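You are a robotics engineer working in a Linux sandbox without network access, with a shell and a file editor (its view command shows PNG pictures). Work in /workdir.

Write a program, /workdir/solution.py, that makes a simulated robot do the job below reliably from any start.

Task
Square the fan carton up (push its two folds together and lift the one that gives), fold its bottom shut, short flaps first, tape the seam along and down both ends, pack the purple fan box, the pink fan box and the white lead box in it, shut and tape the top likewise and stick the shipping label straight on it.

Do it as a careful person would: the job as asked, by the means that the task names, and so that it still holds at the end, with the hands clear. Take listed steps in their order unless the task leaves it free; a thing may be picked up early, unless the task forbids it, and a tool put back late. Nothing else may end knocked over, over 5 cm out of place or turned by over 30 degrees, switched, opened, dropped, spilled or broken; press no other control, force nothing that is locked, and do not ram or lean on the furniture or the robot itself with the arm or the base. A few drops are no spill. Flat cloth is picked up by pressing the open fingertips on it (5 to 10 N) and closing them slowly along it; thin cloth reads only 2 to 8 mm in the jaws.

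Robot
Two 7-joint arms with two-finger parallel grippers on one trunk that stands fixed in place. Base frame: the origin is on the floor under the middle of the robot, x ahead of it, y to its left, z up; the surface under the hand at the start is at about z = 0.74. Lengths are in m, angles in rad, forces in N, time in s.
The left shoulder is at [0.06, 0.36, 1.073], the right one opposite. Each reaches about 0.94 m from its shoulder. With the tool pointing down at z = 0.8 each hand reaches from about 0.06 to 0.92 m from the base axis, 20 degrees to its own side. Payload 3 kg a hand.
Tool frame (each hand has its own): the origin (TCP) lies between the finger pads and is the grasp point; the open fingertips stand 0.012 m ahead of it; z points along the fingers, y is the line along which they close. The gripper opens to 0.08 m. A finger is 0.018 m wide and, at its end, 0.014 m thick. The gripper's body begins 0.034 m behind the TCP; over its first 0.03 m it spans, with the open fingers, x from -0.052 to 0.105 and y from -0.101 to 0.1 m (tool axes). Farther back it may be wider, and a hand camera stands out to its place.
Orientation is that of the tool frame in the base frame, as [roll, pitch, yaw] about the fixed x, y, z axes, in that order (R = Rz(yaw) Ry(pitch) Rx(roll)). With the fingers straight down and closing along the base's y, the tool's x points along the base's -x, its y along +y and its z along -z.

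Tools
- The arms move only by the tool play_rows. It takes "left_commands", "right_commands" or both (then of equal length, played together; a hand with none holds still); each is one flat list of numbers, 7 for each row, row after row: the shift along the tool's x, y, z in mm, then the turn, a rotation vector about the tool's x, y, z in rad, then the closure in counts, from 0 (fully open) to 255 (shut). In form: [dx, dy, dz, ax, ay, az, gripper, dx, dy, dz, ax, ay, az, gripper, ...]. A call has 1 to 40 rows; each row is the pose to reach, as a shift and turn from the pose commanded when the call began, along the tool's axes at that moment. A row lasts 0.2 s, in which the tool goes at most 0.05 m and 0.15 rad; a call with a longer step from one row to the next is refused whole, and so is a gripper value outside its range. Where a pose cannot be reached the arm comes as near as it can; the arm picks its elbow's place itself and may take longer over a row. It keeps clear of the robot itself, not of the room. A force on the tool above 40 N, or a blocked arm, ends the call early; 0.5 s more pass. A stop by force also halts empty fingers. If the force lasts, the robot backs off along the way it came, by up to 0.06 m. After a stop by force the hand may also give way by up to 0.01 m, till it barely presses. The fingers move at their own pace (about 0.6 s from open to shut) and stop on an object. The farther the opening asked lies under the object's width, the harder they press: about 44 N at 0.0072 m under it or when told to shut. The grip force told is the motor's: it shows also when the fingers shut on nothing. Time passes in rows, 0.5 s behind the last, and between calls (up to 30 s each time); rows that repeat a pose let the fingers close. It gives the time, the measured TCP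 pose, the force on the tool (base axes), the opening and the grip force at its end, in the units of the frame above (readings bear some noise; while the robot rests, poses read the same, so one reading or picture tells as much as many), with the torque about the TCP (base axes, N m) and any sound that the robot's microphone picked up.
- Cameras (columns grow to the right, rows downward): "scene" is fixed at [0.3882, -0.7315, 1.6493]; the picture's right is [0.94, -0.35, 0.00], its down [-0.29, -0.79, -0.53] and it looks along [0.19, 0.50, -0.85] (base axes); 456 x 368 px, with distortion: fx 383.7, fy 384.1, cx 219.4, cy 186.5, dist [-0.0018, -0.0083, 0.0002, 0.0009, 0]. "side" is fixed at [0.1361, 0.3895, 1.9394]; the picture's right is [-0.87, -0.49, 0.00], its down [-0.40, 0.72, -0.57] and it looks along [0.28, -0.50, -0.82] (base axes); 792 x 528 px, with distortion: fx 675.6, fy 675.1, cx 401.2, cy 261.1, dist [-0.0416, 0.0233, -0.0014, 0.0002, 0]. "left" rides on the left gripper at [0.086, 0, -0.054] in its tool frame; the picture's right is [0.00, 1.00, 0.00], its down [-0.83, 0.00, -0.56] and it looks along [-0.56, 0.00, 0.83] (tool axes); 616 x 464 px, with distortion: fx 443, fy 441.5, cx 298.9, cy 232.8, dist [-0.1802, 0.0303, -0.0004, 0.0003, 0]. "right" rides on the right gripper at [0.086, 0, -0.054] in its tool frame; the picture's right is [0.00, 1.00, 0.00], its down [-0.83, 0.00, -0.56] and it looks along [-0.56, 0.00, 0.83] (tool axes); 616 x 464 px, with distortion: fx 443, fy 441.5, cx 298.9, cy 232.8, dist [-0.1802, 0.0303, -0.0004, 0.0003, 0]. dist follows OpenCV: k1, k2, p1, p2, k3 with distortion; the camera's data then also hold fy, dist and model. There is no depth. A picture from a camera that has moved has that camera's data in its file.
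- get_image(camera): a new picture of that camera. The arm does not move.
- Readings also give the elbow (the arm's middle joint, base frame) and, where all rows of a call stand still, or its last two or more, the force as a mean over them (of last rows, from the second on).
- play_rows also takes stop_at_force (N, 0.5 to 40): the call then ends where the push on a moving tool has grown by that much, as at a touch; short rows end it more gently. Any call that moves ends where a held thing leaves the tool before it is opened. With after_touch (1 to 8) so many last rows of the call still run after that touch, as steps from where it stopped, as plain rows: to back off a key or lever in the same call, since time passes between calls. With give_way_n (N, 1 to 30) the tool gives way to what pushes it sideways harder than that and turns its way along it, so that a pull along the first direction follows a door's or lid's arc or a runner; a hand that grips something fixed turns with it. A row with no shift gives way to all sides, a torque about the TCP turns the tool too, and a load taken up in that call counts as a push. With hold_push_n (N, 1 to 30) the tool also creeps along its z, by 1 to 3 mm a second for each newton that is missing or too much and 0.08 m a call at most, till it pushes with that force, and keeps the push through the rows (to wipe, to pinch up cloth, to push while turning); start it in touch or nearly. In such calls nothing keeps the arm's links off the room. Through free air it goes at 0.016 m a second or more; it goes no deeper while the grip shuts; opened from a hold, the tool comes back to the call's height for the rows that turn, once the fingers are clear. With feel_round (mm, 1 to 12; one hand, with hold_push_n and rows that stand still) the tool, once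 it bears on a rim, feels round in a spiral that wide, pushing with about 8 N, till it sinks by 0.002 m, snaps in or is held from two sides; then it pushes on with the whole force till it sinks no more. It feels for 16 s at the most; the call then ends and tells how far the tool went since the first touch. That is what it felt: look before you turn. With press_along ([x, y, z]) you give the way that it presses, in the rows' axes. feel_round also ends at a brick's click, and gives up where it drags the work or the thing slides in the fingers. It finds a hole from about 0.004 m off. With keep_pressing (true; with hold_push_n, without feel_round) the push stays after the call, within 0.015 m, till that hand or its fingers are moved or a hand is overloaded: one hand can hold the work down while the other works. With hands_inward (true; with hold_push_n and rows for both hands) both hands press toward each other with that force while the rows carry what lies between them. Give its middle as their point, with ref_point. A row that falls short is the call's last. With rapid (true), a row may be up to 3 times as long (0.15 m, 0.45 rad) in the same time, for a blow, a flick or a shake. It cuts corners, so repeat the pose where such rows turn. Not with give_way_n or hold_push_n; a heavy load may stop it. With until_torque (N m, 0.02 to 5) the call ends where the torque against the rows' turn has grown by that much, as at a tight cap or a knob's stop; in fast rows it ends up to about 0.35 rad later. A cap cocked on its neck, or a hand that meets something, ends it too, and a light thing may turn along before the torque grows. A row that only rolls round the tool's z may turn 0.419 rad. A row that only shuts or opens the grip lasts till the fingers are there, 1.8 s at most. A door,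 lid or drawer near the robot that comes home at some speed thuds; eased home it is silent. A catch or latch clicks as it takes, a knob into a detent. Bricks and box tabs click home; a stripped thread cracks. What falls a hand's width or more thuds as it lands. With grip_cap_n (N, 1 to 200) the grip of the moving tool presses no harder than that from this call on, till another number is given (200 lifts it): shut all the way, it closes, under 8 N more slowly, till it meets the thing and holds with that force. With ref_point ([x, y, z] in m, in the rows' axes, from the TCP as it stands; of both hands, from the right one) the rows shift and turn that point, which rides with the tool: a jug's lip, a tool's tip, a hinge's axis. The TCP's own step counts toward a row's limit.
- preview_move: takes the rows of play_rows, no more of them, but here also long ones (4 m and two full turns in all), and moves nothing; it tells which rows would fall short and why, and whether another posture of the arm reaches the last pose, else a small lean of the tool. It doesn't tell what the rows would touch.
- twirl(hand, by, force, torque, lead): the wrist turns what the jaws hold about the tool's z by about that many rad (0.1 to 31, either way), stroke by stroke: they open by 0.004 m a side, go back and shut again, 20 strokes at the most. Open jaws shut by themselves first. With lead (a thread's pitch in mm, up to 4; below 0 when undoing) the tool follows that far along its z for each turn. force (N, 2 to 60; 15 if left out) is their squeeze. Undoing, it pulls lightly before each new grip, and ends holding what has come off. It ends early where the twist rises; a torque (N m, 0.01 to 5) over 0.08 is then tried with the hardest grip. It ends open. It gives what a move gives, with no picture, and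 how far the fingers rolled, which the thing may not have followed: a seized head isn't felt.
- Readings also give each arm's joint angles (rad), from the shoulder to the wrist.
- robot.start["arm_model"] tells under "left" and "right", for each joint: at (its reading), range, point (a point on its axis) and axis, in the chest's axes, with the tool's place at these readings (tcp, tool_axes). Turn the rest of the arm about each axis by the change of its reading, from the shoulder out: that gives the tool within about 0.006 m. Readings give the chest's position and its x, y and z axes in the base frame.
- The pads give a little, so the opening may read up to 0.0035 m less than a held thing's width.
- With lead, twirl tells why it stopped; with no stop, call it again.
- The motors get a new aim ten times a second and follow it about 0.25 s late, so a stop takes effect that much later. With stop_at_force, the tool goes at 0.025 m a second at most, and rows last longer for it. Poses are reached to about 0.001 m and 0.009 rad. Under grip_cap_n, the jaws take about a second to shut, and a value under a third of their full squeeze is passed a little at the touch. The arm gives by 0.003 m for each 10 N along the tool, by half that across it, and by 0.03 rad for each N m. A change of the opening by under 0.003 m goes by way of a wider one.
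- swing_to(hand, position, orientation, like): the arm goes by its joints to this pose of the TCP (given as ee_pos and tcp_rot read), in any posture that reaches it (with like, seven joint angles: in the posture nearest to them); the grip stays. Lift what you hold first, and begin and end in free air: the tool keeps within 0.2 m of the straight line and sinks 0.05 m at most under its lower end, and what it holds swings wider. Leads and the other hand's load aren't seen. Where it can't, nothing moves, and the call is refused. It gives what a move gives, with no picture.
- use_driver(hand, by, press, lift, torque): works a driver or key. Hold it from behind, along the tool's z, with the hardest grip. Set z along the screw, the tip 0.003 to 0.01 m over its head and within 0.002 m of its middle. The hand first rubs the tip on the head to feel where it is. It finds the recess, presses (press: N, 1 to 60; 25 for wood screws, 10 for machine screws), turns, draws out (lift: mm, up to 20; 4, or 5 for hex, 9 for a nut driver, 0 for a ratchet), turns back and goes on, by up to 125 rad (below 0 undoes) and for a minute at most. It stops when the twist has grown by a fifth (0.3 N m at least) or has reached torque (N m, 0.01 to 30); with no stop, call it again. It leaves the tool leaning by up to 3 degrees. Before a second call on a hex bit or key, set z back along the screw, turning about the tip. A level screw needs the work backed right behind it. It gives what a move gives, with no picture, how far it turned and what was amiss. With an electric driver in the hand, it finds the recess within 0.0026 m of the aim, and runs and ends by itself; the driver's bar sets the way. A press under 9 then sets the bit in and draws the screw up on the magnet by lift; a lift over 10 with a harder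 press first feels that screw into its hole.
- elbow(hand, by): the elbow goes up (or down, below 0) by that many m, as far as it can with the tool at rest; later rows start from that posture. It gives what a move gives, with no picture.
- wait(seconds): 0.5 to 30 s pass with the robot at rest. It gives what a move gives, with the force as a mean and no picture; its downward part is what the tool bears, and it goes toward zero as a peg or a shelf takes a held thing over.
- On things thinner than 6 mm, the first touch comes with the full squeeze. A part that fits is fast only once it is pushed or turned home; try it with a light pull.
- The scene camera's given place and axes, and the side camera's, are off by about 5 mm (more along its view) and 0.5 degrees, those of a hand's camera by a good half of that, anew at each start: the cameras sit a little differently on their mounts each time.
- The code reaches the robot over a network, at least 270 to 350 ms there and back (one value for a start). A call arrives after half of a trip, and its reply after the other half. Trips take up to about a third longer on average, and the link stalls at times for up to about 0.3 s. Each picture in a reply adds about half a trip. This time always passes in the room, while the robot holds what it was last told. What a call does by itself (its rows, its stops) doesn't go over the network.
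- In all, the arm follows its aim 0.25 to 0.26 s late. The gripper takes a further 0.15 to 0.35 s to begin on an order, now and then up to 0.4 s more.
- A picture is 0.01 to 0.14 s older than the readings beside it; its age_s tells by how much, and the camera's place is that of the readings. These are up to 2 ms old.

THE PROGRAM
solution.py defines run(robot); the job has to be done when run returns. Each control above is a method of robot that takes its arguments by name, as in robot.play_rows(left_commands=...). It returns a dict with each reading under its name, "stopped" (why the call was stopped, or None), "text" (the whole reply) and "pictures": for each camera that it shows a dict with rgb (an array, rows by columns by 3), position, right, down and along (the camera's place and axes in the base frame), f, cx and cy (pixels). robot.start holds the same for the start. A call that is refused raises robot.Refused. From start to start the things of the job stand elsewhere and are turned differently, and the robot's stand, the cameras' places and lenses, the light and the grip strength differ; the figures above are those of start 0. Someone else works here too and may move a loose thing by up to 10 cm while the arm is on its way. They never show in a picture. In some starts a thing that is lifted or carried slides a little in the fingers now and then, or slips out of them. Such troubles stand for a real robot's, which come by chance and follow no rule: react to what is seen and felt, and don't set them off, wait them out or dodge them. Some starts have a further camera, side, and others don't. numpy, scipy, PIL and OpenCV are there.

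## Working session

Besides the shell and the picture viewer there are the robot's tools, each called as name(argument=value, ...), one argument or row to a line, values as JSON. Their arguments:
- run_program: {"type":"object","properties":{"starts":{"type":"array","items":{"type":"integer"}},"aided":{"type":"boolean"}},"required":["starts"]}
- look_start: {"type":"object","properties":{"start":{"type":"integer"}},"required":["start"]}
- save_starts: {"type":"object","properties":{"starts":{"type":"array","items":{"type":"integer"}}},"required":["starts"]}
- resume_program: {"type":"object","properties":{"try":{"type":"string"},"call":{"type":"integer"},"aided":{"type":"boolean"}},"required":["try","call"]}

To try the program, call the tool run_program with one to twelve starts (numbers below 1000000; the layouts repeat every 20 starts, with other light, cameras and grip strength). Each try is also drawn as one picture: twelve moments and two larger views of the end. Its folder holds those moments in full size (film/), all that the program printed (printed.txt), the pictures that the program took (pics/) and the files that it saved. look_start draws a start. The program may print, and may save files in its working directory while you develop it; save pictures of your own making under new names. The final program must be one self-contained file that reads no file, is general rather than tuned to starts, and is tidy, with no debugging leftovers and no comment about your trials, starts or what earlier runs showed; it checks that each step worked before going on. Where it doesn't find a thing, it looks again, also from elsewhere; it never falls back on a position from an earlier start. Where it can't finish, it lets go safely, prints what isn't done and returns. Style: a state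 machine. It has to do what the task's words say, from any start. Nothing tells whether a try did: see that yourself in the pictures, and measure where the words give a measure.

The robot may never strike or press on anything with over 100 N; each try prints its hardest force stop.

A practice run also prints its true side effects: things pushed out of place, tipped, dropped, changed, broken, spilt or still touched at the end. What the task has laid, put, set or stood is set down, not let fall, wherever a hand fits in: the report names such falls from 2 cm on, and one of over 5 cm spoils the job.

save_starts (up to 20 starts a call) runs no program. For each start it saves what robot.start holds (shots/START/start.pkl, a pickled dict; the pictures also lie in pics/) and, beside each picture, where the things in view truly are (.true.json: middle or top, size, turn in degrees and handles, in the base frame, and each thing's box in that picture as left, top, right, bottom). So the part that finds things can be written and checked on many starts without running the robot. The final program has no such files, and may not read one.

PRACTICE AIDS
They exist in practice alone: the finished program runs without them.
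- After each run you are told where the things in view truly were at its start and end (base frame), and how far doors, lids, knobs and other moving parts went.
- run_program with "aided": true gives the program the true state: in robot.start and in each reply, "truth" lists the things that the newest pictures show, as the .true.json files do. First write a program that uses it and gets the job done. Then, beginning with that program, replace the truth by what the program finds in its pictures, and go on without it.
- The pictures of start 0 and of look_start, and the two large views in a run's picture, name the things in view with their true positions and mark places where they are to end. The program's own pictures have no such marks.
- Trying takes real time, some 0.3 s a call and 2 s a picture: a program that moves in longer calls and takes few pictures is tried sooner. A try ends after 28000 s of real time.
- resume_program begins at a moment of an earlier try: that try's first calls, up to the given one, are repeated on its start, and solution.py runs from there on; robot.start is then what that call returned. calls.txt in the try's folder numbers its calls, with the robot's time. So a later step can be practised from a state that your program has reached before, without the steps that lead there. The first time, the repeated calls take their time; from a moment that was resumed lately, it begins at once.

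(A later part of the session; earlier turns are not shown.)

```bash
cd /workdir && cat job.py
```

```text
# ---------------------------------------------------------------------------
# The job
# ---------------------------------------------------------------------------

TAPE_DOWN = 0.06                # how far the tape goes down each end
FIRST_LEAN = -7                 # the gun leans ahead: at first so little that its frame clears the carton's edge,
TOP_LEAN = -15                  # then by this much,
END_LEAN = -48                  # and by this much to keep its blade off the last wall,
CUT_LEAN = -38                  # till the tape is to be cut
LABEL_OFFSET = 0.049            # from the seam to the label's middle
BOX_END = {'purple': -1, 'pink': 1, 'white': 0}  # where each box goes: far end, near end, middle


def chain(stages):
    return [p for stage in stages.values() for p in stage]


def together(*stages):
    """Paths for both hands, from lists of (left, right) poses."""
    return dict(zip(HANDS, map(list, zip(*[pair for stage in stages for pair in stage]))))


def fingertip_on(point, normal, turn, half_span=FINGER_THICKNESS):
    """The pose in which the fingertips just touch a plane, right over a point of it."""
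    standoff = FINGER_WIDTH / 2 * abs(normal @ turn[:, 0]) + half_span * abs(normal @ turn[:, 1])
    return pose(point + normal * standoff, turn, at=(0, 0, TIP))


def flap_face(hinge, inward, angle, radius):
    """A point on the outer face of a flap that is folded in by `angle`, and that face's normal."""
    normal = sin(angle) * Z - cos(angle) * inward
    return hinge + radius * (sin(angle) * inward + cos(angle) * Z) + normal * CARD / 2, normal


def raking(hinge, inward, angle, radius, turn):
    """An open, upright hand that straddles a flap, with the edge of its outer pad on it."""
    outer = -np.sign(turn[:, 1] @ inward) * WIDE_OPEN / 2
    return pose(flap_face(hinge, inward, angle, radius)[0], turn, at=(0, outer, TIP))


def require(condition, complaint):
    if not condition:
        raise Trouble(complaint)


class Job:
    """Each state is a method that does one step, checks it, and returns the next state."""

    def __init__(self, robot):
        self.hands = Hands(robot)
        self.eyes = Eyes(robot, self.hands)
        self.carton = None
        self.to_pack = list(BOXES)

    # ----- finding things and room -----

    def survey(self):
        self.eyes.survey()
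        self.gun_home = self.eyes.places['gun']
        return self.make_room

    def footprints(self, *names):
        """Points round these things, or else round all that stands on the table beside the carton."""
        return np.vstack([rim_points(BULK[name], self.eyes.places[name]) for name in names or ('gun', 'label', *self.to_pack)])

    def places_along(self, rim, direction, corner, nearest, wished, farthest):
        """Places for the carton in a row from the middle to the right, at an x that suits the table."""
        x = np.clip(wished, self.eyes.edge + nearest, self.eyes.edge + farthest)
        return [Carton(x, y, direction(x), corner, rim) for y in np.arange(-0.12, -0.5, -0.005)]

    def station(self, rim):
        """A free place where both arms can fold and tape."""
        others = self.footprints()
        options = self.places_along(rim, lambda x: np.interp(x, [0.42, 0.52, 0.58, 0.64], [220, 205, 192, 182]), 90, 0.135, 0.52, 0.20)
        carton = max(options, key=lambda option: min(option.room(others), 0.03))
        self.hands.home['right'] = (0.48, min(-0.46, carton.middle[1] - 0.30), 1.38)
        return carton

    def packers(self, carton, name):
        """The hands that can pick this box up beside the carton and reach into it."""
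        place = self.eyes.places[name]
        if carton.room(rim_points([block(0.08, 0.204, 0), block(0.26, 0.03, 0)], place)) < 0.015:
            return []
        return [hand for hand in HANDS if all(norm(p[:2] - self.hands.arms[hand].shoulder[:2]) < 0.77 for p in (place, carton.middle))]

    def packing_place(self):
        """A free place from which as many of the next boxes as can be are packed."""
        others = self.footprints()

        def merit(carton):
            return min(carton.room(others), 0.03), *[bool(self.packers(carton, name)) for name in self.to_pack]

        return max(self.places_along(RIM_UPRIGHT, lambda x: 180, 90, 0.13, 0.46, 0.21), key=merit)

    def close_in(self, name, paths_of):
        """Bring hands to a thing, looking on the way whether it is still there.

        `paths_of(place)` gives each hand's path: where it looks from, where it waits close by, and what follows.
        """
        hands, eyes = self.hands, self.eyes
        for _ in range(4):
            last = eyes.places[name]
            paths = paths_of(last)
            hands.prepare(**paths)
            if not eyes.spot(name, eyes.shoot(*paths), last, 0.13, 40):
                eyes.search(name, list(paths)[-1])
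            elif norm((eyes.places[name] - last) / [0.025, 0.025, 8]) < 1:
                paths = paths_of(eyes.places[name])
                hands.move(**{hand: path[1] for hand, path in paths.items()}, speed=0.15)
                if eyes.unmoved(name, eyes.shoot(*paths)):
                    return paths
                hands.move(**{hand: path[0] for hand, path in paths.items()})
        raise Trouble('cannot get to: %s' % name)

    def room_wanted(self, sign, *names):
        """How much nearer than they should be these things are to the flat carton's left (-1) or right (1) fold."""
        x, y, direction = self.eyes.places['flat']
        out, along = ((self.footprints(*names) - (x, y)) @ np.column_stack([heading(direction), heading(direction + 90)])[:2]).T
        return (np.interp(abs(along), [0.11, 0.12, 0.16, 0.17], [0.031, 0.012, 0.012, -1]) + FLAT_HALF - sign * out).max()

    def make_room(self):
        """Make room for the fingers beside both folds: shift the gun and slide the carton to the right."""
        hands, places = self.hands, self.eyes.places
        right = heading(places['flat'][2])
        slide = self.room_wanted(-1, 'label', *BOXES)
        slide = slide + 0.004 if slide > 0.003 else 0
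        shift = slide + self.room_wanted(1, 'gun')
        if shift > 0.003:
            self.take_gun()
            self.put_gun(places['gun'] + right * (shift + 0.006))
        if slide:
            def path_of(place):
                press = pose(lying(place)[:3, 3] + Z * 0.009, axes(-Z, right), (0, 0, TIP))
                return {'right': [shifted(press, Z * 0.36), shifted(press, Z * 0.2), press]}

            hands.opening['right'] = WIDE_OPEN
            hands.move(right=shifted(self.close_in('flat', path_of)['right'][-1], Z * 0.012))
            require(hands.touch(3, right=-Z * 0.02), 'the flat carton was not felt')
            hands.bear('right', -Z, 5, 0.008)
            hands.shift(right=right * slide, speed=0.02, dwell=1)
            hands.shift(right=Z * 0.05)
            places['flat'] = places['flat'] + right * slide
        return self.stand_up

    # ----- squaring up -----

    def standing_up(self, place):
        """Both hands' poses in each stage of opening the flat carton and standing it on its top flaps."""
        right = heading(place[2])
        foot = lying(place)[:3, 3] + right * (LENGTH - FLAT_HALF)

        def folds(corner, squeeze):
            """Where the folds are, and how the hands lean, when the carton is opened by `corner` on its lowest edge."""
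            front = np.degrees(np.arctan2(WIDTH * sin(corner), LENGTH + WIDTH * cos(corner)))
            front *= np.interp(corner, [24, 70], [0, 1])
            end = corner - front
            margin = 0.002 * sin(corner / 2) - squeeze
            left_fold = foot - right * (LENGTH * cos(front) + margin + np.interp(corner, [24, 50], [0.0015, 0]))
            right_fold = foot + right * (WIDTH * cos(end) + margin)
            return (left_fold + Z * (LENGTH * sin(front) + 0.003), np.interp(end, [24, 45, 80], [-16, 5, 50]),
                    right_fold + Z * (WIDTH * sin(end) + np.interp(corner, [24, 90], [-0.002, 0.002])), front - 12)

        def grips(left_fold, left_lean, right_fold, right_lean):
            edge = (-FINGER_WIDTH / 2, 0, TIP)
            return (pose(left_fold, leaning(-right, left_lean, -right), edge),
                    pose(right_fold, leaning(right, right_lean, right), edge))

        def opened(*stages):
            return [grips(*folds(*stage)) for stage in stages]

        beside = opened((2, -0.008))
        left_fold, left_lean, right_fold, right_lean = folds(135, 0.003)
        levelled = [grips(left_fold + Z * 0.07 * s, left_lean + (90 - left_lean) * s,
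                          right_fold + Z * 0.07 * s, right_lean + (90 - right_lean) * s) for s in (0.25, 0.5, 0.75, 1)]
        axle = (left_fold + right_fold) / 2 + Z * 0.07
        carry = (self.carton.middle - axle) * [1, 1, 0]
        swivel = wrap(self.carton.direction + 47 - place[2])
        rolled = [[shifted(turned(turned(p, right, -90 * s, axle), Z, swivel * s, axle), carry * s) for p in levelled[-1]]
                  for s in np.linspace(0, 1, 7)[1:]]
        return dict(above=[[shifted(p, Z * height) for p in beside[0]] for height in (0.26, 0.10)],
                    beside=beside,
                    pushed=opened((2, 0.0115)),
                    started=opened((4, 0.0115), (7, 0.010), (12, 0.005), (17, 0.003), (24, 0.002)),
                    raised=opened(*[(corner, 0) for corner in np.linspace(30, 132, 18)], (135, 0.003)),
                    levelled=levelled,
                    rolled=rolled,
                    lowered=[[shifted(p, Z * (TABLE + 0.16 - axle[2])) for p in rolled[-1]]])

    def stand_up(self):
        hands = self.hands
        across = heading(-92)
        others = np.vstack([self.footprints(), self.footprints('label', 'purple', 'pink') + across[:2] * 0.12])
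        options = self.places_along(RIM_UPSIDE_DOWN, lambda x: 221, 115, 0.13, 0.52, 0.18)
        self.carton = max(options, key=lambda option: min(option.room(others), 0.035))
        hands.opening.update(left=0.04, right=0.04)
        self.close_in('flat', lambda place: together(*self.standing_up(place).values()))
        stages = {name: together(stage) for name, stage in self.standing_up(self.eyes.places['flat']).items()}
        hands.move(**stages['beside'], speed=0.06)
        hands.move(**stages['pushed'], speed=0.02, dwell=2)
        hands.move(**stages['started'], speed=0.04)
        hands.move(**stages['raised'], speed=0.06, dwell=2)
        hands.move(**stages['levelled'], speed=0.06, spin=0.4)
        hands.move(**stages['rolled'], speed=0.08, spin=0.4)
        hands.move(**stages['lowered'], speed=0.06)
        hands.touch(2, left=-Z * 0.016, right=-Z * 0.016)
        hands.shift(left=-across * 0.035 + Z * 0.01, right=across * 0.035 + Z * 0.01, speed=0.025)
        hands.shift(left=-across * 0.04 + Z * 0.03, right=across * 0.04 + Z * 0.03, speed=0.04)
        hands.shift(left=-across * 0.03 + Z * 0.05, right=across * 0.03 + Z * 0.05)
        self.carton = self.eyes.carton(self.carton)
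        return self.square

    def carry_carton(self, goal):
        """Pinch both long flaps of the open carton, and set it down square at another place."""
        hands, start = self.hands, self.carton

        def pinches(share, lift):
            c = Carton(*(start.place + (goal.place - start.place) * share), goal.rim)
            return [pose(c.point(along, across, LONG_HINGE + FLAP - 0.025 + lift), axes(-Z, c.end), (0, 0, TIP))
                    for along, across in ((-0.065, -HALF_WIDTH), (0.09, HALF_WIDTH))]

        way = [pinches(share, 0.01) for share in np.linspace(0, 1, 7)]
        hands.opening.update(left=0.05, right=0.05)
        hands.prepare(**together([pinches(0, 0.05), pinches(0, 0)], way, [pinches(1, 0)]))
        hands.move(*pinches(0, 0), speed=0.1)
        hands.grip(left=0, right=0)
        require(all(hands.holds(hand, CARD) for hand in HANDS), 'the flaps were missed')
        hands.move(**together(way), speed=0.08, spin=0.35, dwell=3)
        hands.move(*pinches(1, 0), speed=0.04)
        hands.grip(left=0.04, right=0.04)
        hands.shift(left=Z * 0.04, right=Z * 0.04)
        self.carton = self.eyes.carton(goal)

    def square(self):
        self.carry_carton(self.station(self.carton.rim))
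        require(abs(self.carton.corner - 90) < 6, 'the carton is not square')
        return self.fold

    # ----- folding -----

    def fold(self):
        """Fold the short flaps in, then the long ones; the left hand ends holding them all down."""
        hands, c = self.hands, self.carton

        def poking(hinge, inward, angle, radius, aslant, lean, away=0):
            """Shut fingers on a flap. The hand lies over the near left corner, its narrow side up."""
            point, normal = flap_face(hinge, inward, angle, radius)
            behind = heading(c.direction - aslant)
            return fingertip_on(point + normal * away, normal, leaning(behind, lean, np.cross(behind, Z)))

        near_hinge = c.point(HALF_LENGTH, -0.03, 0)
        near_flap = [poking(near_hinge, -c.end, 0, 0.05, 37, 64, 0.03)]
        near_flap += [poking(near_hinge, -c.end, angle, np.interp(angle, [0, 90], [0.045, 0.027]), 37, 64)
                      for angle in (0, 15, 30, 45, 60, 75, 85, 92)]

        holder = axes(-Z, -c.side)
        far_hinge = c.point(-HALF_LENGTH, 0.025, 0)
        anchor = pose(far_hinge + Z * 0.076, holder, (0, 0, TIP))
        far_flap = [raking(far_hinge, c.end, angle, 0.074, holder) for angle in (0, 15, 30, 45, 60, 75, 88, 98)]
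        leant = turned(far_flap[-1], c.end, -20, c.point(0, 0.025 + FINGER_WIDTH / 2, 0))

        left_hinge = c.point(0.098, -HALF_WIDTH, LONG_HINGE)
        left_flap = [poking(left_hinge, c.side, 0, 0.068, 45, 58, 0.03)]
        left_flap += [poking(left_hinge, c.side, angle, 0.068, 45, np.interp(angle, [0, 90], [58, 40]))
                      for angle in (0, 15, 30, 45, 60, 75, 90)]
        round_the_corner = [shifted(near_flap[-1], Z * 0.015 + c.end * 0.055), shifted(left_flap[0], c.end * 0.05)]

        rake = axes(-Z, c.end)
        right_hinge = c.point(-0.085, HALF_WIDTH, LONG_HINGE)
        right_flap = [raking(right_hinge, -c.side, angle, np.interp(angle, [0, 45, 90], [0.075, 0.07, HALF_WIDTH - 0.04]), rake)
                      for angle in (0, 15, 30, 45, 60, 75, 85, 90)]
        over_the_top = [shifted(leant, Z * 0.02), shifted(far_flap[-1], Z * 0.125 + c.side * 0.03),
                        shifted(right_flap[0], Z * 0.05 + c.side * 0.03), shifted(right_flap[0], c.side * 0.03)]
        straddle, aside = self.holds()

        hands.opening.update(left=0, right=0.05)
        hands.prepare(left=[shifted(near_flap[0], -c.side * 0.06 + Z * 0.08), *near_flap, *round_the_corner, *left_flap],
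                      right=[shifted(anchor, Z * 0.05), anchor, *far_flap, leant, *over_the_top, *right_flap])
        hands.move(right=anchor, speed=0.1)
        hands.grip(right=0)
        require(hands.holds('right', CARD), 'the far flap was missed')
< truncated lines 283-300 >
... self.fetch_gun

    def holds(self):
        """The left hand's open fingertips on both long flaps, and on the left one beside the tape's way."""
        c = self.carton
        aslant = heading(c.direction - 45)
        return [fingertip_on(c.point(along, across, LID), Z, leaning(side, lean, side), 0.054)
                for along, across, side, lean in ((0.075, 0, aslant, 38), (0.04, -0.07, -c.side, 35))]

    # ----- taping -----

    @staticmethod
    def gun_path(place):
        grip = lying(place) @ pose(ROLLER_FROM_ROLL) @ GUN_GRIP
        return {'right': [grip @ pose((0.03, 0, -0.26)), shifted(grip, Z * 0.07), grip]}

    def take_gun(self):
        hands = self.hands
        hands.opening['right'] = 0.056
        grip = self.close_in('gun', self.gun_path)['right'][-1]
        hands.move(right=grip, speed=0.06)
        hands.grip(right=0)
        require(hands.holds('right', HANDLE_WIDTH), 'the tape gun was missed')
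        hands.shift(right=Z * 0.08, speed=0.08)
        hands.arms['right'].overhang = HANDLE_END

    def put_gun(self, place):
        hands = self.hands
        _, above, grip = self.gun_path(place)['right']
        if norm(step_between(hands.aim['right'], above)[0]) > 0.1:
            hands.prepare(right=[above, grip])
        hands.move(right=[above, shifted(grip, Z * 0.012)], speed=0.1)
        hands.touch(5, right=-Z * 0.022)
        hands.grip(right=0.052)
        hands.arms['right'].overhang = CAMERA
        hands.shift(right=Z * 0.08)
        self.eyes.places['gun'] = place

    def fetch_gun(self):
        self.take_gun()
        return self.tape

    def return_gun(self):
        self.put_gun(self.gun_home)
        return self.turn_over if self.to_pack else self.label

    def gun_pose(self, along, up, lean):
        """The tool, when the roller is at this place on the seam and the handle leans back by `lean`."""
        c = self.carton
        return pose(c.point(along, 0, LID + up), rotation(c.side, -lean) @ axes(c.side, -Z)) @ GUN_GRIP

    def tape_path(self):
        out = OUTER_LENGTH + ROLLER
        stages = ((-out - 0.010, 0.04, TOP_LEAN), (-out - 0.010, -TAPE_DOWN, FIRST_LEAN), (-out, 0, TOP_LEAN),
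                  (-0.02, ROLLER, TOP_LEAN), (OUTER_LENGTH, ROLLER, -30), (out, -0.015, END_LEAN), (out, -TAPE_DOWN, END_LEAN),
                  (out + 0.02, -0.05, CUT_LEAN), (out + 0.025, -0.02, -30), (out + 0.03, 0.06, -10))
        return [self.gun_pose(*stage) for stage in stages]

    def roll_on_wall(self, along, *stages):
        """Push the roller on an end wall and roll it through these heights and leans. Tells how far inward the wall was.

        The wrist's torque tells the touch. The jaws give beyond it, which keeps the push even.
        """
        hands = self.hands
        inward = -np.sign(along) * self.carton.end
        hands.move(right=self.gun_pose(along, *stages[0]), speed=0.06, spin=0.3, dwell=3)
        lever = np.cross((hands.aim['right'] @ inv(GUN_GRIP))[:3, 3] - hands.aim['right'][:3, 3], -inward)
        idle = hands.torque('right')
        depth = hands.bear('right', inward, 2, 0.028, lambda: (hands.torque('right') - idle) @ lever / (lever @ lever), 750) - 0.0025
        for stage in stages:
            hands.move(right=shifted(self.gun_pose(along, *stage), inward * (depth + 0.009)), speed=0.025, spin=0.2, dwell=2)
        return depth

    def tape(self):
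        """Roll the tape up the far end, along the seam and down the near end."""
        hands = self.hands
        path = self.tape_path()
        hands.prepare(right=path)
        hands.move(right=path[1], speed=0.08, dwell=3)
        weight = hands.force('right')[2]
        out = OUTER_LENGTH + ROLLER
        hands.heard.clear()
        for _ in range(3):
            ahead = self.roll_on_wall(-out - 0.008, (-TAPE_DOWN, FIRST_LEAN), (-0.04, -10), (-0.018, TOP_LEAN)) - 0.008
            if 'rip' in hands.heard:
                break
            hands.shift(right=-self.carton.end * 0.016, speed=0.04)
        require('rip' in hands.heard, 'the tape did not take')
        hands.move(right=[self.gun_pose(ahead - out + 0.007, 0, TOP_LEAN),
                          self.gun_pose(ahead - out + 0.010, 0.012, TOP_LEAN)], speed=0.03)

        def roll_on_top(depth, *stages):
            for along, lean in stages:
                hands.move(right=self.gun_pose(ahead + along, ROLLER - depth, lean), speed=0.04, spin=0.3, dwell=2)
                depth += hands.bear('right', -Z, 8, 0.025, lambda: hands.force('right')[2] - weight)
            return depth

        sunk = roll_on_top(0, (-OUTER_LENGTH + 0.008, TOP_LEAN), (-0.07, TOP_LEAN), (-0.02, TOP_LEAN))
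        aside = self.holds()[1]
        hands.move(left=[shifted(hands.aim['left'], Z * 0.03), shifted(aside, Z * 0.03), aside], dwell=2)
        hands.bear('left', -Z, 14, 0.012)
        roll_on_top(sunk, (0.05, -18), (OUTER_LENGTH - 0.008, -28))
        hands.move(right=[self.gun_pose(ahead + OUTER_LENGTH + 0.014, 0.011, -38),
                          self.gun_pose(ahead + out + 0.007, -0.003, END_LEAN)], speed=0.03, spin=0.3)
        self.roll_on_wall(ahead + out + 0.007, (-0.016, END_LEAN), (-0.038, END_LEAN), (-TAPE_DOWN, END_LEAN), (-TAPE_DOWN, CUT_LEAN))
        hands.move(right=path[-3:], speed=0.06, spin=0.4)
        require('snap' in hands.heard, 'the tape was not cut')
        hands.shift(left=Z * 0.04)
        hands.go_home('left')
        return self.return_gun

    # ----- turning over -----

    def turn_over(self):
        hands = self.hands
        c = self.eyes.carton(self.carton, shut=True)
        goal = self.packing_place()
        grip_height = 0.018 - WALL

        def clamp(middle, across, roll, pitch, gap):
            """Open fingertips on both long walls, rolled about the line between them, the wrists raised by `pitch`."""
            poses = []
            for sign in (-1, 1):
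                flat = pose(middle + sign * across * (OUTER_WIDTH + gap), rotation(across, roll) @ axes(-sign * across, -Z), (0, 0, TIP))
                edge = flat[:3, 3] + flat[:3, 2] * TIP + Z * FINGER_WIDTH / 2
                poses.append(turned(flat, np.cross(sign * across, Z), pitch, edge))
            return poses

        start, end = c.point(0, 0, grip_height), goal.point(0, 0, -WALL - grip_height)
        across, squeeze = heading(c.direction + 90), -0.003

        def aloft(share):
            return (start + (end - start) * share) * [1, 1, 0] + Z * (TABLE + 0.225)

        approach = [clamp(start + Z * 0.13, across, 0, 40, 0.02), clamp(start, across, 0, 40, 0.02)]
        clamped = [clamp(start, across, 0, 40, squeeze)]
        lifted = [clamp(aloft(s), heading(c.direction + 90 + (goal.direction - c.direction) * s), 0, 40 * (1 - s * s), squeeze)
                  for s in np.linspace(0, 1, 11)]
        rolled = [clamp(aloft(1), goal.side, roll, 0, squeeze) for roll in np.linspace(0, -180, 13)[1:]]
        lowered = [clamp(aloft(1) + (end + Z * 0.008 - aloft(1)) * s, goal.side, -180, 31 * min(1, 2 * s), squeeze)
                   for s in np.linspace(0, 1, 7)[1:]]
        released = [clamp(end + Z * up, goal.side, -180, 31, gap) for up, gap in ((0, 0.012), (0.03, 0.03), (0.16, 0.05))]

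        hands.opening.update(left=WIDE_OPEN, right=WIDE_OPEN)
        hands.prepare(**together(approach, clamped, lifted, rolled, lowered, released))
        hands.move(**together(approach), speed=0.12)
        hands.move(**together(clamped), speed=0.025, dwell=2)
        hands.move(**together(lifted), speed=0.07, spin=0.4)
        hands.move(**together(rolled), speed=0.07, spin=0.5)
        hands.move(**together(lowered), speed=0.07, spin=0.4)
        hands.touch(3, left=-Z * 0.016, right=-Z * 0.016)
        hands.move(**together(released), speed=0.08)
        self.carton = self.eyes.carton(goal)
        return self.pack

    # ----- packing -----

    def packing(self, name, place, flip, camera):
        """The stages of putting a box in the carton, across it, with the camera to the left (-1) or right (1).

        Shut fingers then push a fan box towards its end, the hand turned to fit; it turns square to push on by opening.
        """
        c, towards = self.carton, BOX_END[name]
        length, _, height = BOXES[name]
        grip = height - (0.022 if towards else 0.014)
        hold = (min(0.02, length / 5), 0, TIP)
        floor, tallest = CARD / 2 - WALL, BOXES['pink'][2]
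        pick = pose(lying(place)[:3, 3] + Z * grip, axes(-Z, heading(place[2] + flip)), hold)

        def carried(along, up):
            return pose(c.point(along * towards, 0, up), axes(-Z, camera * c.side), hold)

        def inside(along, across, up, yaw, lean=0):
            turn = leaning(c.end, towards * lean, camera * c.side * cos(yaw) + towards * c.end * sin(yaw))
            return pose(c.point(along * towards, -camera * across, floor + tallest + up), turn, (0, 0, TIP))

        over, rest = carried(0, FLAP + 0.025 + grip), floor + max(grip, tallest - 0.043)
        stages = dict(reach=[pick @ pose((0.04, 0, -0.25)), shifted(pick, Z * 0.055)],
                      pick=[pick],
                      carry=[shifted(pick, Z * (over[2, 3] - pick[2, 3])), over],
                      lower=[carried(0, rest + 0.014), carried(0.011, rest + 0.010)],
                      lift=[carried(0.010, rest + 0.005), carried(0, floor + tallest + 0.010)])
        if towards:
            stages.update(turn=[inside(0, 0.016, 0.010, 15), inside(-0.005, 0.004, 0.010, 35), inside(-0.015, 0, 0.010, 52),
                                inside(-0.046, 0, 0.010, 52, 10), inside(-0.046, 0, -0.016, 52, 10)],
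                          push=[inside(-0.025, 0, -0.016, 52), inside(0.010, 0, -0.016, 52)],
                          square=[inside(0.006, 0.018, -0.016, 0)],
                          leave=[inside(0, 0.018, -0.016, 0), over])
        else:
            stages.update(leave=[over])
        return stages

    def pack(self):
        hands, name = self.hands, self.to_pack[0]
        width = BOXES[name][1]

        def path_of(place, flip, camera):
            return chain(self.packing(name, place, flip, camera))

        if not self.packers(self.carton, name):
            self.carry_carton(self.packing_place())
        ways = [(hand, flip, camera) for hand in self.packers(self.carton, name) or HANDS for flip in (0, 180) for camera in (-1, 1)]
        hand, flip, camera = min(ways, key=lambda way: hands.strain(way[0], path_of(self.eyes.places[name], *way[1:])))
        hands.park(other(hand))
        hands.opening[hand] = width + 0.02
        self.close_in(name, lambda place: {hand: path_of(place, flip, camera)})
        stages = {key: {hand: stage} for key, stage in self.packing(name, self.eyes.places[name], flip, camera).items()}
        hands.move(**stages['pick'], speed=0.05)
        hands.grip(**{hand: 0})
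        require(hands.holds(hand, width), 'the %s box was missed' % name)
        hands.move(**stages['carry'], speed=0.15)
        hands.move(**stages['lower'], speed=0.06, dwell=1)
        hands.touch(3, **{hand: -Z * (0.018 if BOX_END[name] else 0.012)})
        hands.grip(**{hand: width + 0.012})
        hands.move(**stages['lift'], speed=0.06)
        if BOX_END[name]:
            hands.grip(**{hand: 0})
            hands.move(**stages['turn'], speed=0.06)
            hands.move(**stages['push'], speed=0.03)
            hands.move(**stages['square'], speed=0.04)
            hands.grip(**{hand: 0.04})
            hands.grip(**{hand: 0.074})
            hands.grip(**{hand: 0.03})
        hands.move(**stages['leave'], speed=0.1)
        self.to_pack.remove(name)
        self.carton = self.eyes.carton(self.carton)
        return self.pack if self.to_pack else self.square

    # ----- labelling -----

    def labelling(self, place, skew):
        """The stages in which the left hand peels the label off by its free end and lays it on a long flap, far end first."""
        c, free_end = self.carton, heading(place[2])

        def pinching(point, behind, pitch):
            """The fingertips on this point of a label that slopes down ahead, at an angle of `skew` to its length."""
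            in_line = axes(-behind * cos(pitch) - Z * sin(pitch), np.cross(behind, Z))
            return pose(point, in_line @ rotation(Y, skew), (0, 0, TIP))

        def laying(angle, pitch, up=0):
            return pinching(c.point(-0.049 + 0.096 * cos(angle), -LABEL_OFFSET, LID + 0.096 * sin(angle) + up), c.end, pitch)

        pinch = pinching(lying(place)[:3, 3] + free_end * (LABEL_LENGTH / 2 - 0.015) + Z * (FEEDER_HEIGHT + 0.003), free_end, 36)
        laid = laying(19, 46)
        return dict(reach=[shifted(pinch @ pose(-Z * 0.10), Z * 0.13), shifted(pinch, free_end * 0.04 + Z * 0.05)],
                    pinch=[shifted(pinch, free_end * 0.035), pinch],
                    peel=[shifted(pinch, Z * 0.105 - free_end * 0.037), shifted(pinch, Z * 0.17 - free_end * 0.02)],
                    carry=[laying(49, 36, 0.07), laying(49, 36, 0.01)],
                    lay=[laying(49, 36, 0.002), laying(40, 38), laying(30, 42), laid],
                    leave=[shifted(laid, c.end * 0.045), shifted(laid, c.end * 0.05 + Z * 0.06), shifted(laid, Z * 0.08 - c.side * 0.15)])

    def label(self):
        hands, eyes = self.hands, self.eyes
        c = self.carton = eyes.carton(self.carton, shut=True)
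        away = unit(c.side - c.end)
        dabs = [fingertip_on(c.point(along, -LABEL_OFFSET, LID + 0.008), Z, leaning(away, 22, away))
                for along in np.linspace(-0.044, 0.046, 6)]
        hands.opening.update(left=0.032, right=0)
        skew = min((0, 15, 30), key=lambda skew: hands.strain('left', chain(self.labelling(eyes.places['label'], skew))) + skew / 100)
        self.close_in('label', lambda place: {'left': chain(self.labelling(place, skew))})
        stages = self.labelling(eyes.places['label'], skew)
        hands.move(left=stages['pinch'], speed=0.05)
        hands.grip(left=0.010)
        hands.shift(left=Z * 0.010, speed=0.04)
        hands.grip(left=0)
        hands.move(left=stages['peel'], speed=0.04)
        hands.go_home('right')
        hands.move(left=stages['carry'], speed=0.12)
        hands.move(left=stages['lay'], speed=0.03)
        hands.prepare(right=[shifted(dabs[0], c.side * 0.12 + Z * 0.06), *dabs])
        for dab in dabs:
            hands.move(right=dab, speed=0.08)
            require(hands.touch(6, right=-Z * 0.018), 'the lid was not felt')
            hands.bear('right', -Z, 12, 0.008)
            if dab is dabs[0]:
                hands.grip(left=0.024)
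                hands.move(left=stages['leave'], speed=0.04)
                hands.go_home('left')
            hands.move(right=dab, speed=0.04)
        hands.shift(right=Z * 0.08)
        self.carton = eyes.carton(c, shut=True)
        return None


def run(robot):
    job = Job(robot)
    state = job.survey
    while state:
        print(state.__name__)
        state = state()
```

```bash
cd /workdir && sed -n 278,303p job.py; cat eyes.py dev.py mk.sh
```

```text
        hands.prepare(left=[shifted(near_flap[0], -c.side * 0.06 + Z * 0.08), *near_flap, *round_the_corner, *left_flap],
                      right=[shifted(anchor, Z * 0.05), anchor, *far_flap, leant, *over_the_top, *right_flap])
        hands.move(right=anchor, speed=0.1)
        hands.grip(right=0)
        require(hands.holds('right', CARD), 'the far flap was missed')
        hands.move(left=near_flap[0])
        hands.move(left=near_flap, speed=0.05)
        hands.grip(right=WIDE_OPEN)
        hands.move(right=far_flap, speed=0.07)
        hands.move(left=round_the_corner + left_flap[:1], right=leant, speed=0.12)
        hands.move(left=left_flap, speed=0.06)
        hands.move(right=over_the_top, speed=0.15)
        hands.move(right=right_flap, speed=0.07)
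        hands.shift(right=-Z * 0.002, speed=0.02)
        hands.shift(left=Z * 0.04 - c.side * 0.13)
        hands.opening['left'] = WIDE_OPEN
        hands.prepare(left=[shifted(straddle, Z * 0.05 - c.side * 0.14), straddle, aside], clear_of=self.tape_path())
        hands.move(left=shifted(straddle, Z * 0.012), speed=0.12)
        hands.move(left=shifted(straddle, -Z * 0.002), speed=0.04, dwell=2)
        hands.shift(right=Z * 0.05, dwell=2)
        hands.bear('left', -Z, 13, 0.012)
        self.carton = self.eyes.carton(c, shut=True, hands=['right'])
        return self.fetch_gun

    def holds(self):
        """The left hand's open fingertips on both long flaps, and on the left one beside the tape's way."""


class Eyes:
    """Finds things with the hands' cameras, and remembers where they were last seen."""

    def __init__(self, robot, hands):
        self.robot, self.hands = robot, hands
        self.grey, self.places, self.edge = {}, {}, None
        self.mounts = {hand: Mount() for hand in HANDS}

    def shoot(self, *hands):
        pictures = []
        for hand in hands:
            data = self.robot.get_image(camera=hand)['pictures'][hand]
            if hand not in self.grey:
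                self.grey[hand] = table_tone(data['rgb'])
            picture = Picture(data, self.mounts[hand], self.grey[hand], self.hands.gap(hand))
            if len(picture.mount.views) < 7:
                picture.mount.learn(picture)
            pictures.append(picture)
        return pictures

    def look(self, **poses):
        self.hands.prepare(**{hand: [p] for hand, p in poses.items()})
        return self.shoot(*poses)

    def lookout(self, hand, target, side, height, tilt):
        """A pose for looking at a point from about this bearing, drawn in towards the shoulder as far as need be."""
        offset = heading(side) * height * np.tan(np.radians(tilt))
        reach = (target + offset - self.hands.arms[hand].shoulder) * [1, 1, 0]
        offset -= reach * max(0, 1 - 0.46 / norm(reach))
        return watching(target, unit(offset), height, np.degrees(np.arctan2(norm(offset), height)))

    def spot(self, name, pictures, guess, reach, sweep):
        """Tells whether the pictures show the thing round the guess, and notes its place."""
        place, sureness = SHAPES[name].find(pictures, guess, reach, sweep)
        if sureness > (0.78 if name == 'white' else 0.62):
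            self.places[name] = place
            return True
        return False

    def survey(self):
        """Find the table's edge and everything that the job needs."""
        self.places.clear()
        for ahead, aside in ((0.53, 0), (0.64, 0.07), (0.46, -0.07)):
            pictures = self.look(left=watching(np.array([ahead, aside + 0.14, TABLE]), -X, 0.72, 10),
                                 right=watching(np.array([ahead, aside - 0.42, TABLE]), -X, 0.72, 10))
            self.look(left=watching(np.array([ahead + 0.03, 0.10, TABLE]), heading(100), 0.55, 22),
                      right=watching(np.array([ahead + 0.05, -0.32, TABLE]), heading(265), 0.55, 20))
            self.edge = self.edge or table_edge(pictures)
            for name, (x, y, direction), reach, sweep in (
                    ('flat', (0.18, -0.28, -90), (0.15, 0.3), 40), ('gun', (0.25, -0.58, 0), (0.2, 0.3), 60),
                    ('label', (0.32, 0.08, 180), (0.15, 0.3), 60), *[(box, (0.18, 0.12, 180), (0.2, 0.4), 90) for box in BOXES]):
                if self.edge and name not in self.places:
                    self.spot(name, pictures, (self.edge + x, y, direction), reach, sweep)
            if len(self.places) == len(SHAPES):
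                return
        raise Trouble('not found: %s' % ', '.join(set(SHAPES) - set(self.places)))

    def search(self, name, hand):
        """Look for a thing that is not where it was, from one side after another."""
        last = self.places[name]
        for side in (180, 130, 230):
            if self.spot(name, self.look(**{hand: self.lookout(hand, lying(last)[:3, 3], side, 0.62, 14)}), last, 0.25, 90):
                return
        raise Trouble('not found: %s' % name)

    def unmoved(self, name, pictures):
        last = self.places[name]
        place, sureness = SHAPES[name].find(pictures, last, 0.04, 10)
        return sureness > 0.45 and norm(place[:2] - last[:2]) < 0.01 and abs(wrap(place[2] - last[2], 180)) < 3

    def carton(self, guess, shut=False, hands=HANDS):
        """The standing carton, measured near where it should be."""
        shape = Shape.carton(guess.rim, shut)
        for height, turn in ((0.36 if shut else 0.48, 0), (0.52, 20), (0.52, -20)):
            sides = {'left': 125 + turn, 'right': 265 + turn}
            pictures = self.look(**{hand: self.lookout(hand, guess.point(0, 0, 0), sides[hand], height, 29) for hand in hands})
            place, sureness = shape.find(pictures, [*guess.place, *[0] * (0 if shut else 4)], 0.12, 30)
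            if sureness > 0.62:
                return Carton(*place[:4], guess.rim)
        raise Trouble('the carton is not standing as it should')

_run=run
def run(robot):
    import pickle, builtins, sys, linecache, traceback
    np.set_printoptions(precision=4, suppress=True, linewidth=160)
    class Proxy:
        def __init__(s):
            s.Refused=robot.Refused; s.old=[]; s.f=open('log.pkl','wb'); s.n=0; s.truth={}
            if REPLAY:
                with open('/workdir/runs/%s/log.pkl'%REPLAY[0],'rb') as f:
                    for i in range(REPLAY[1]+1): s.old.append(pickle.load(f))
                s.start=pickle.loads(s.old[0][2])
            else:
                s.start=robot.start
                if 'arm_model' not in s.start: s.start=dict(s.start,arm_model=pickle.load(open('/workdir/shots/6/start.pkl','rb'))['arm_model'])
            s.keep('start',{},s.start)
        def keep(s,name,kw,r):
            f=sys._getframe(2); where=[]
            while f:
                if type(f.f_locals.get('self')).__name__ not in('Hands','Arm') and f.f_code.co_name not in('run','<module>') and f.f_globals is globals(): where.append((f.f_code.co_name,f.f_lineno))
                f=f.f_back
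            if isinstance(r,dict):
                for t in r.get('truth',[]): s.truth[t['name']]=t
            pickle.dump((name,dict(kw,where=where),pickle.dumps(r)),s.f); s.f.flush()
        def __getattr__(s,name):
            def call(**kw):
                s.n+=1
                if s.n<len(s.old):
                    nm,k,r=s.old[s.n]; r=pickle.loads(r)
                    if nm!=name: raise SystemExit('replay diverged at %d: %s was %s'%(s.n,name,nm))
                    for a in kw:
                        if a.endswith('commands') and (a not in k or len(k[a])!=len(kw[a]) or np.abs(np.array(k[a])-kw[a]).max()>0.05): _print('replay differs at',s.n)
                else:
                    try: r=getattr(robot,name)(**kw)
                    except robot.Refused as e: r=str(e)
                s.keep(name,kw,r)
                if isinstance(r,str): raise robot.Refused(r)
                return r
            return call
    _print=builtins.print
    px=Proxy()
    def quiet(*a,**k):
        if px.n>=len(px.old): _print('#%d'%px.n,*a,**k)
    globals()['print']=quiet
    _find=Shape.find; notes=open('finds.pkl','wb')
    def find(s,pictures,guess,*a,**k):
        r=_find(s,pictures,guess,*a,**k); f=sys._getframe(1)
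        pickle.dump((px.n,f.f_code.co_name,f.f_locals.get('name','carton'),np.array(guess),r,dict(px.truth)),notes); notes.flush()
        return r
    Shape.find=find
    if LENIENT:
        def lenient(ok,why):
            if not ok: print('WARN',why)
        globals()['require']=lenient
    try: _run(px)
    except (Trouble,robot.Refused) as e:
        print('ABORT',e)
        try: px.get_image(camera='side')
        except robot.Refused: pass
#!/bin/bash
cd /workdir
{ cat ${SRC:-core.py things.py sight.py eyes.py job.py}; if [ -n "$1" ]; then echo "REPLAY=('$(basename $(ls -d runs/$1*))',$2)"; else echo "REPLAY=None"; fi; echo "LENIENT=${LENIENT:-0}"; cat dev.py; } > solution.py
python3 -m py_compile solution.py
```

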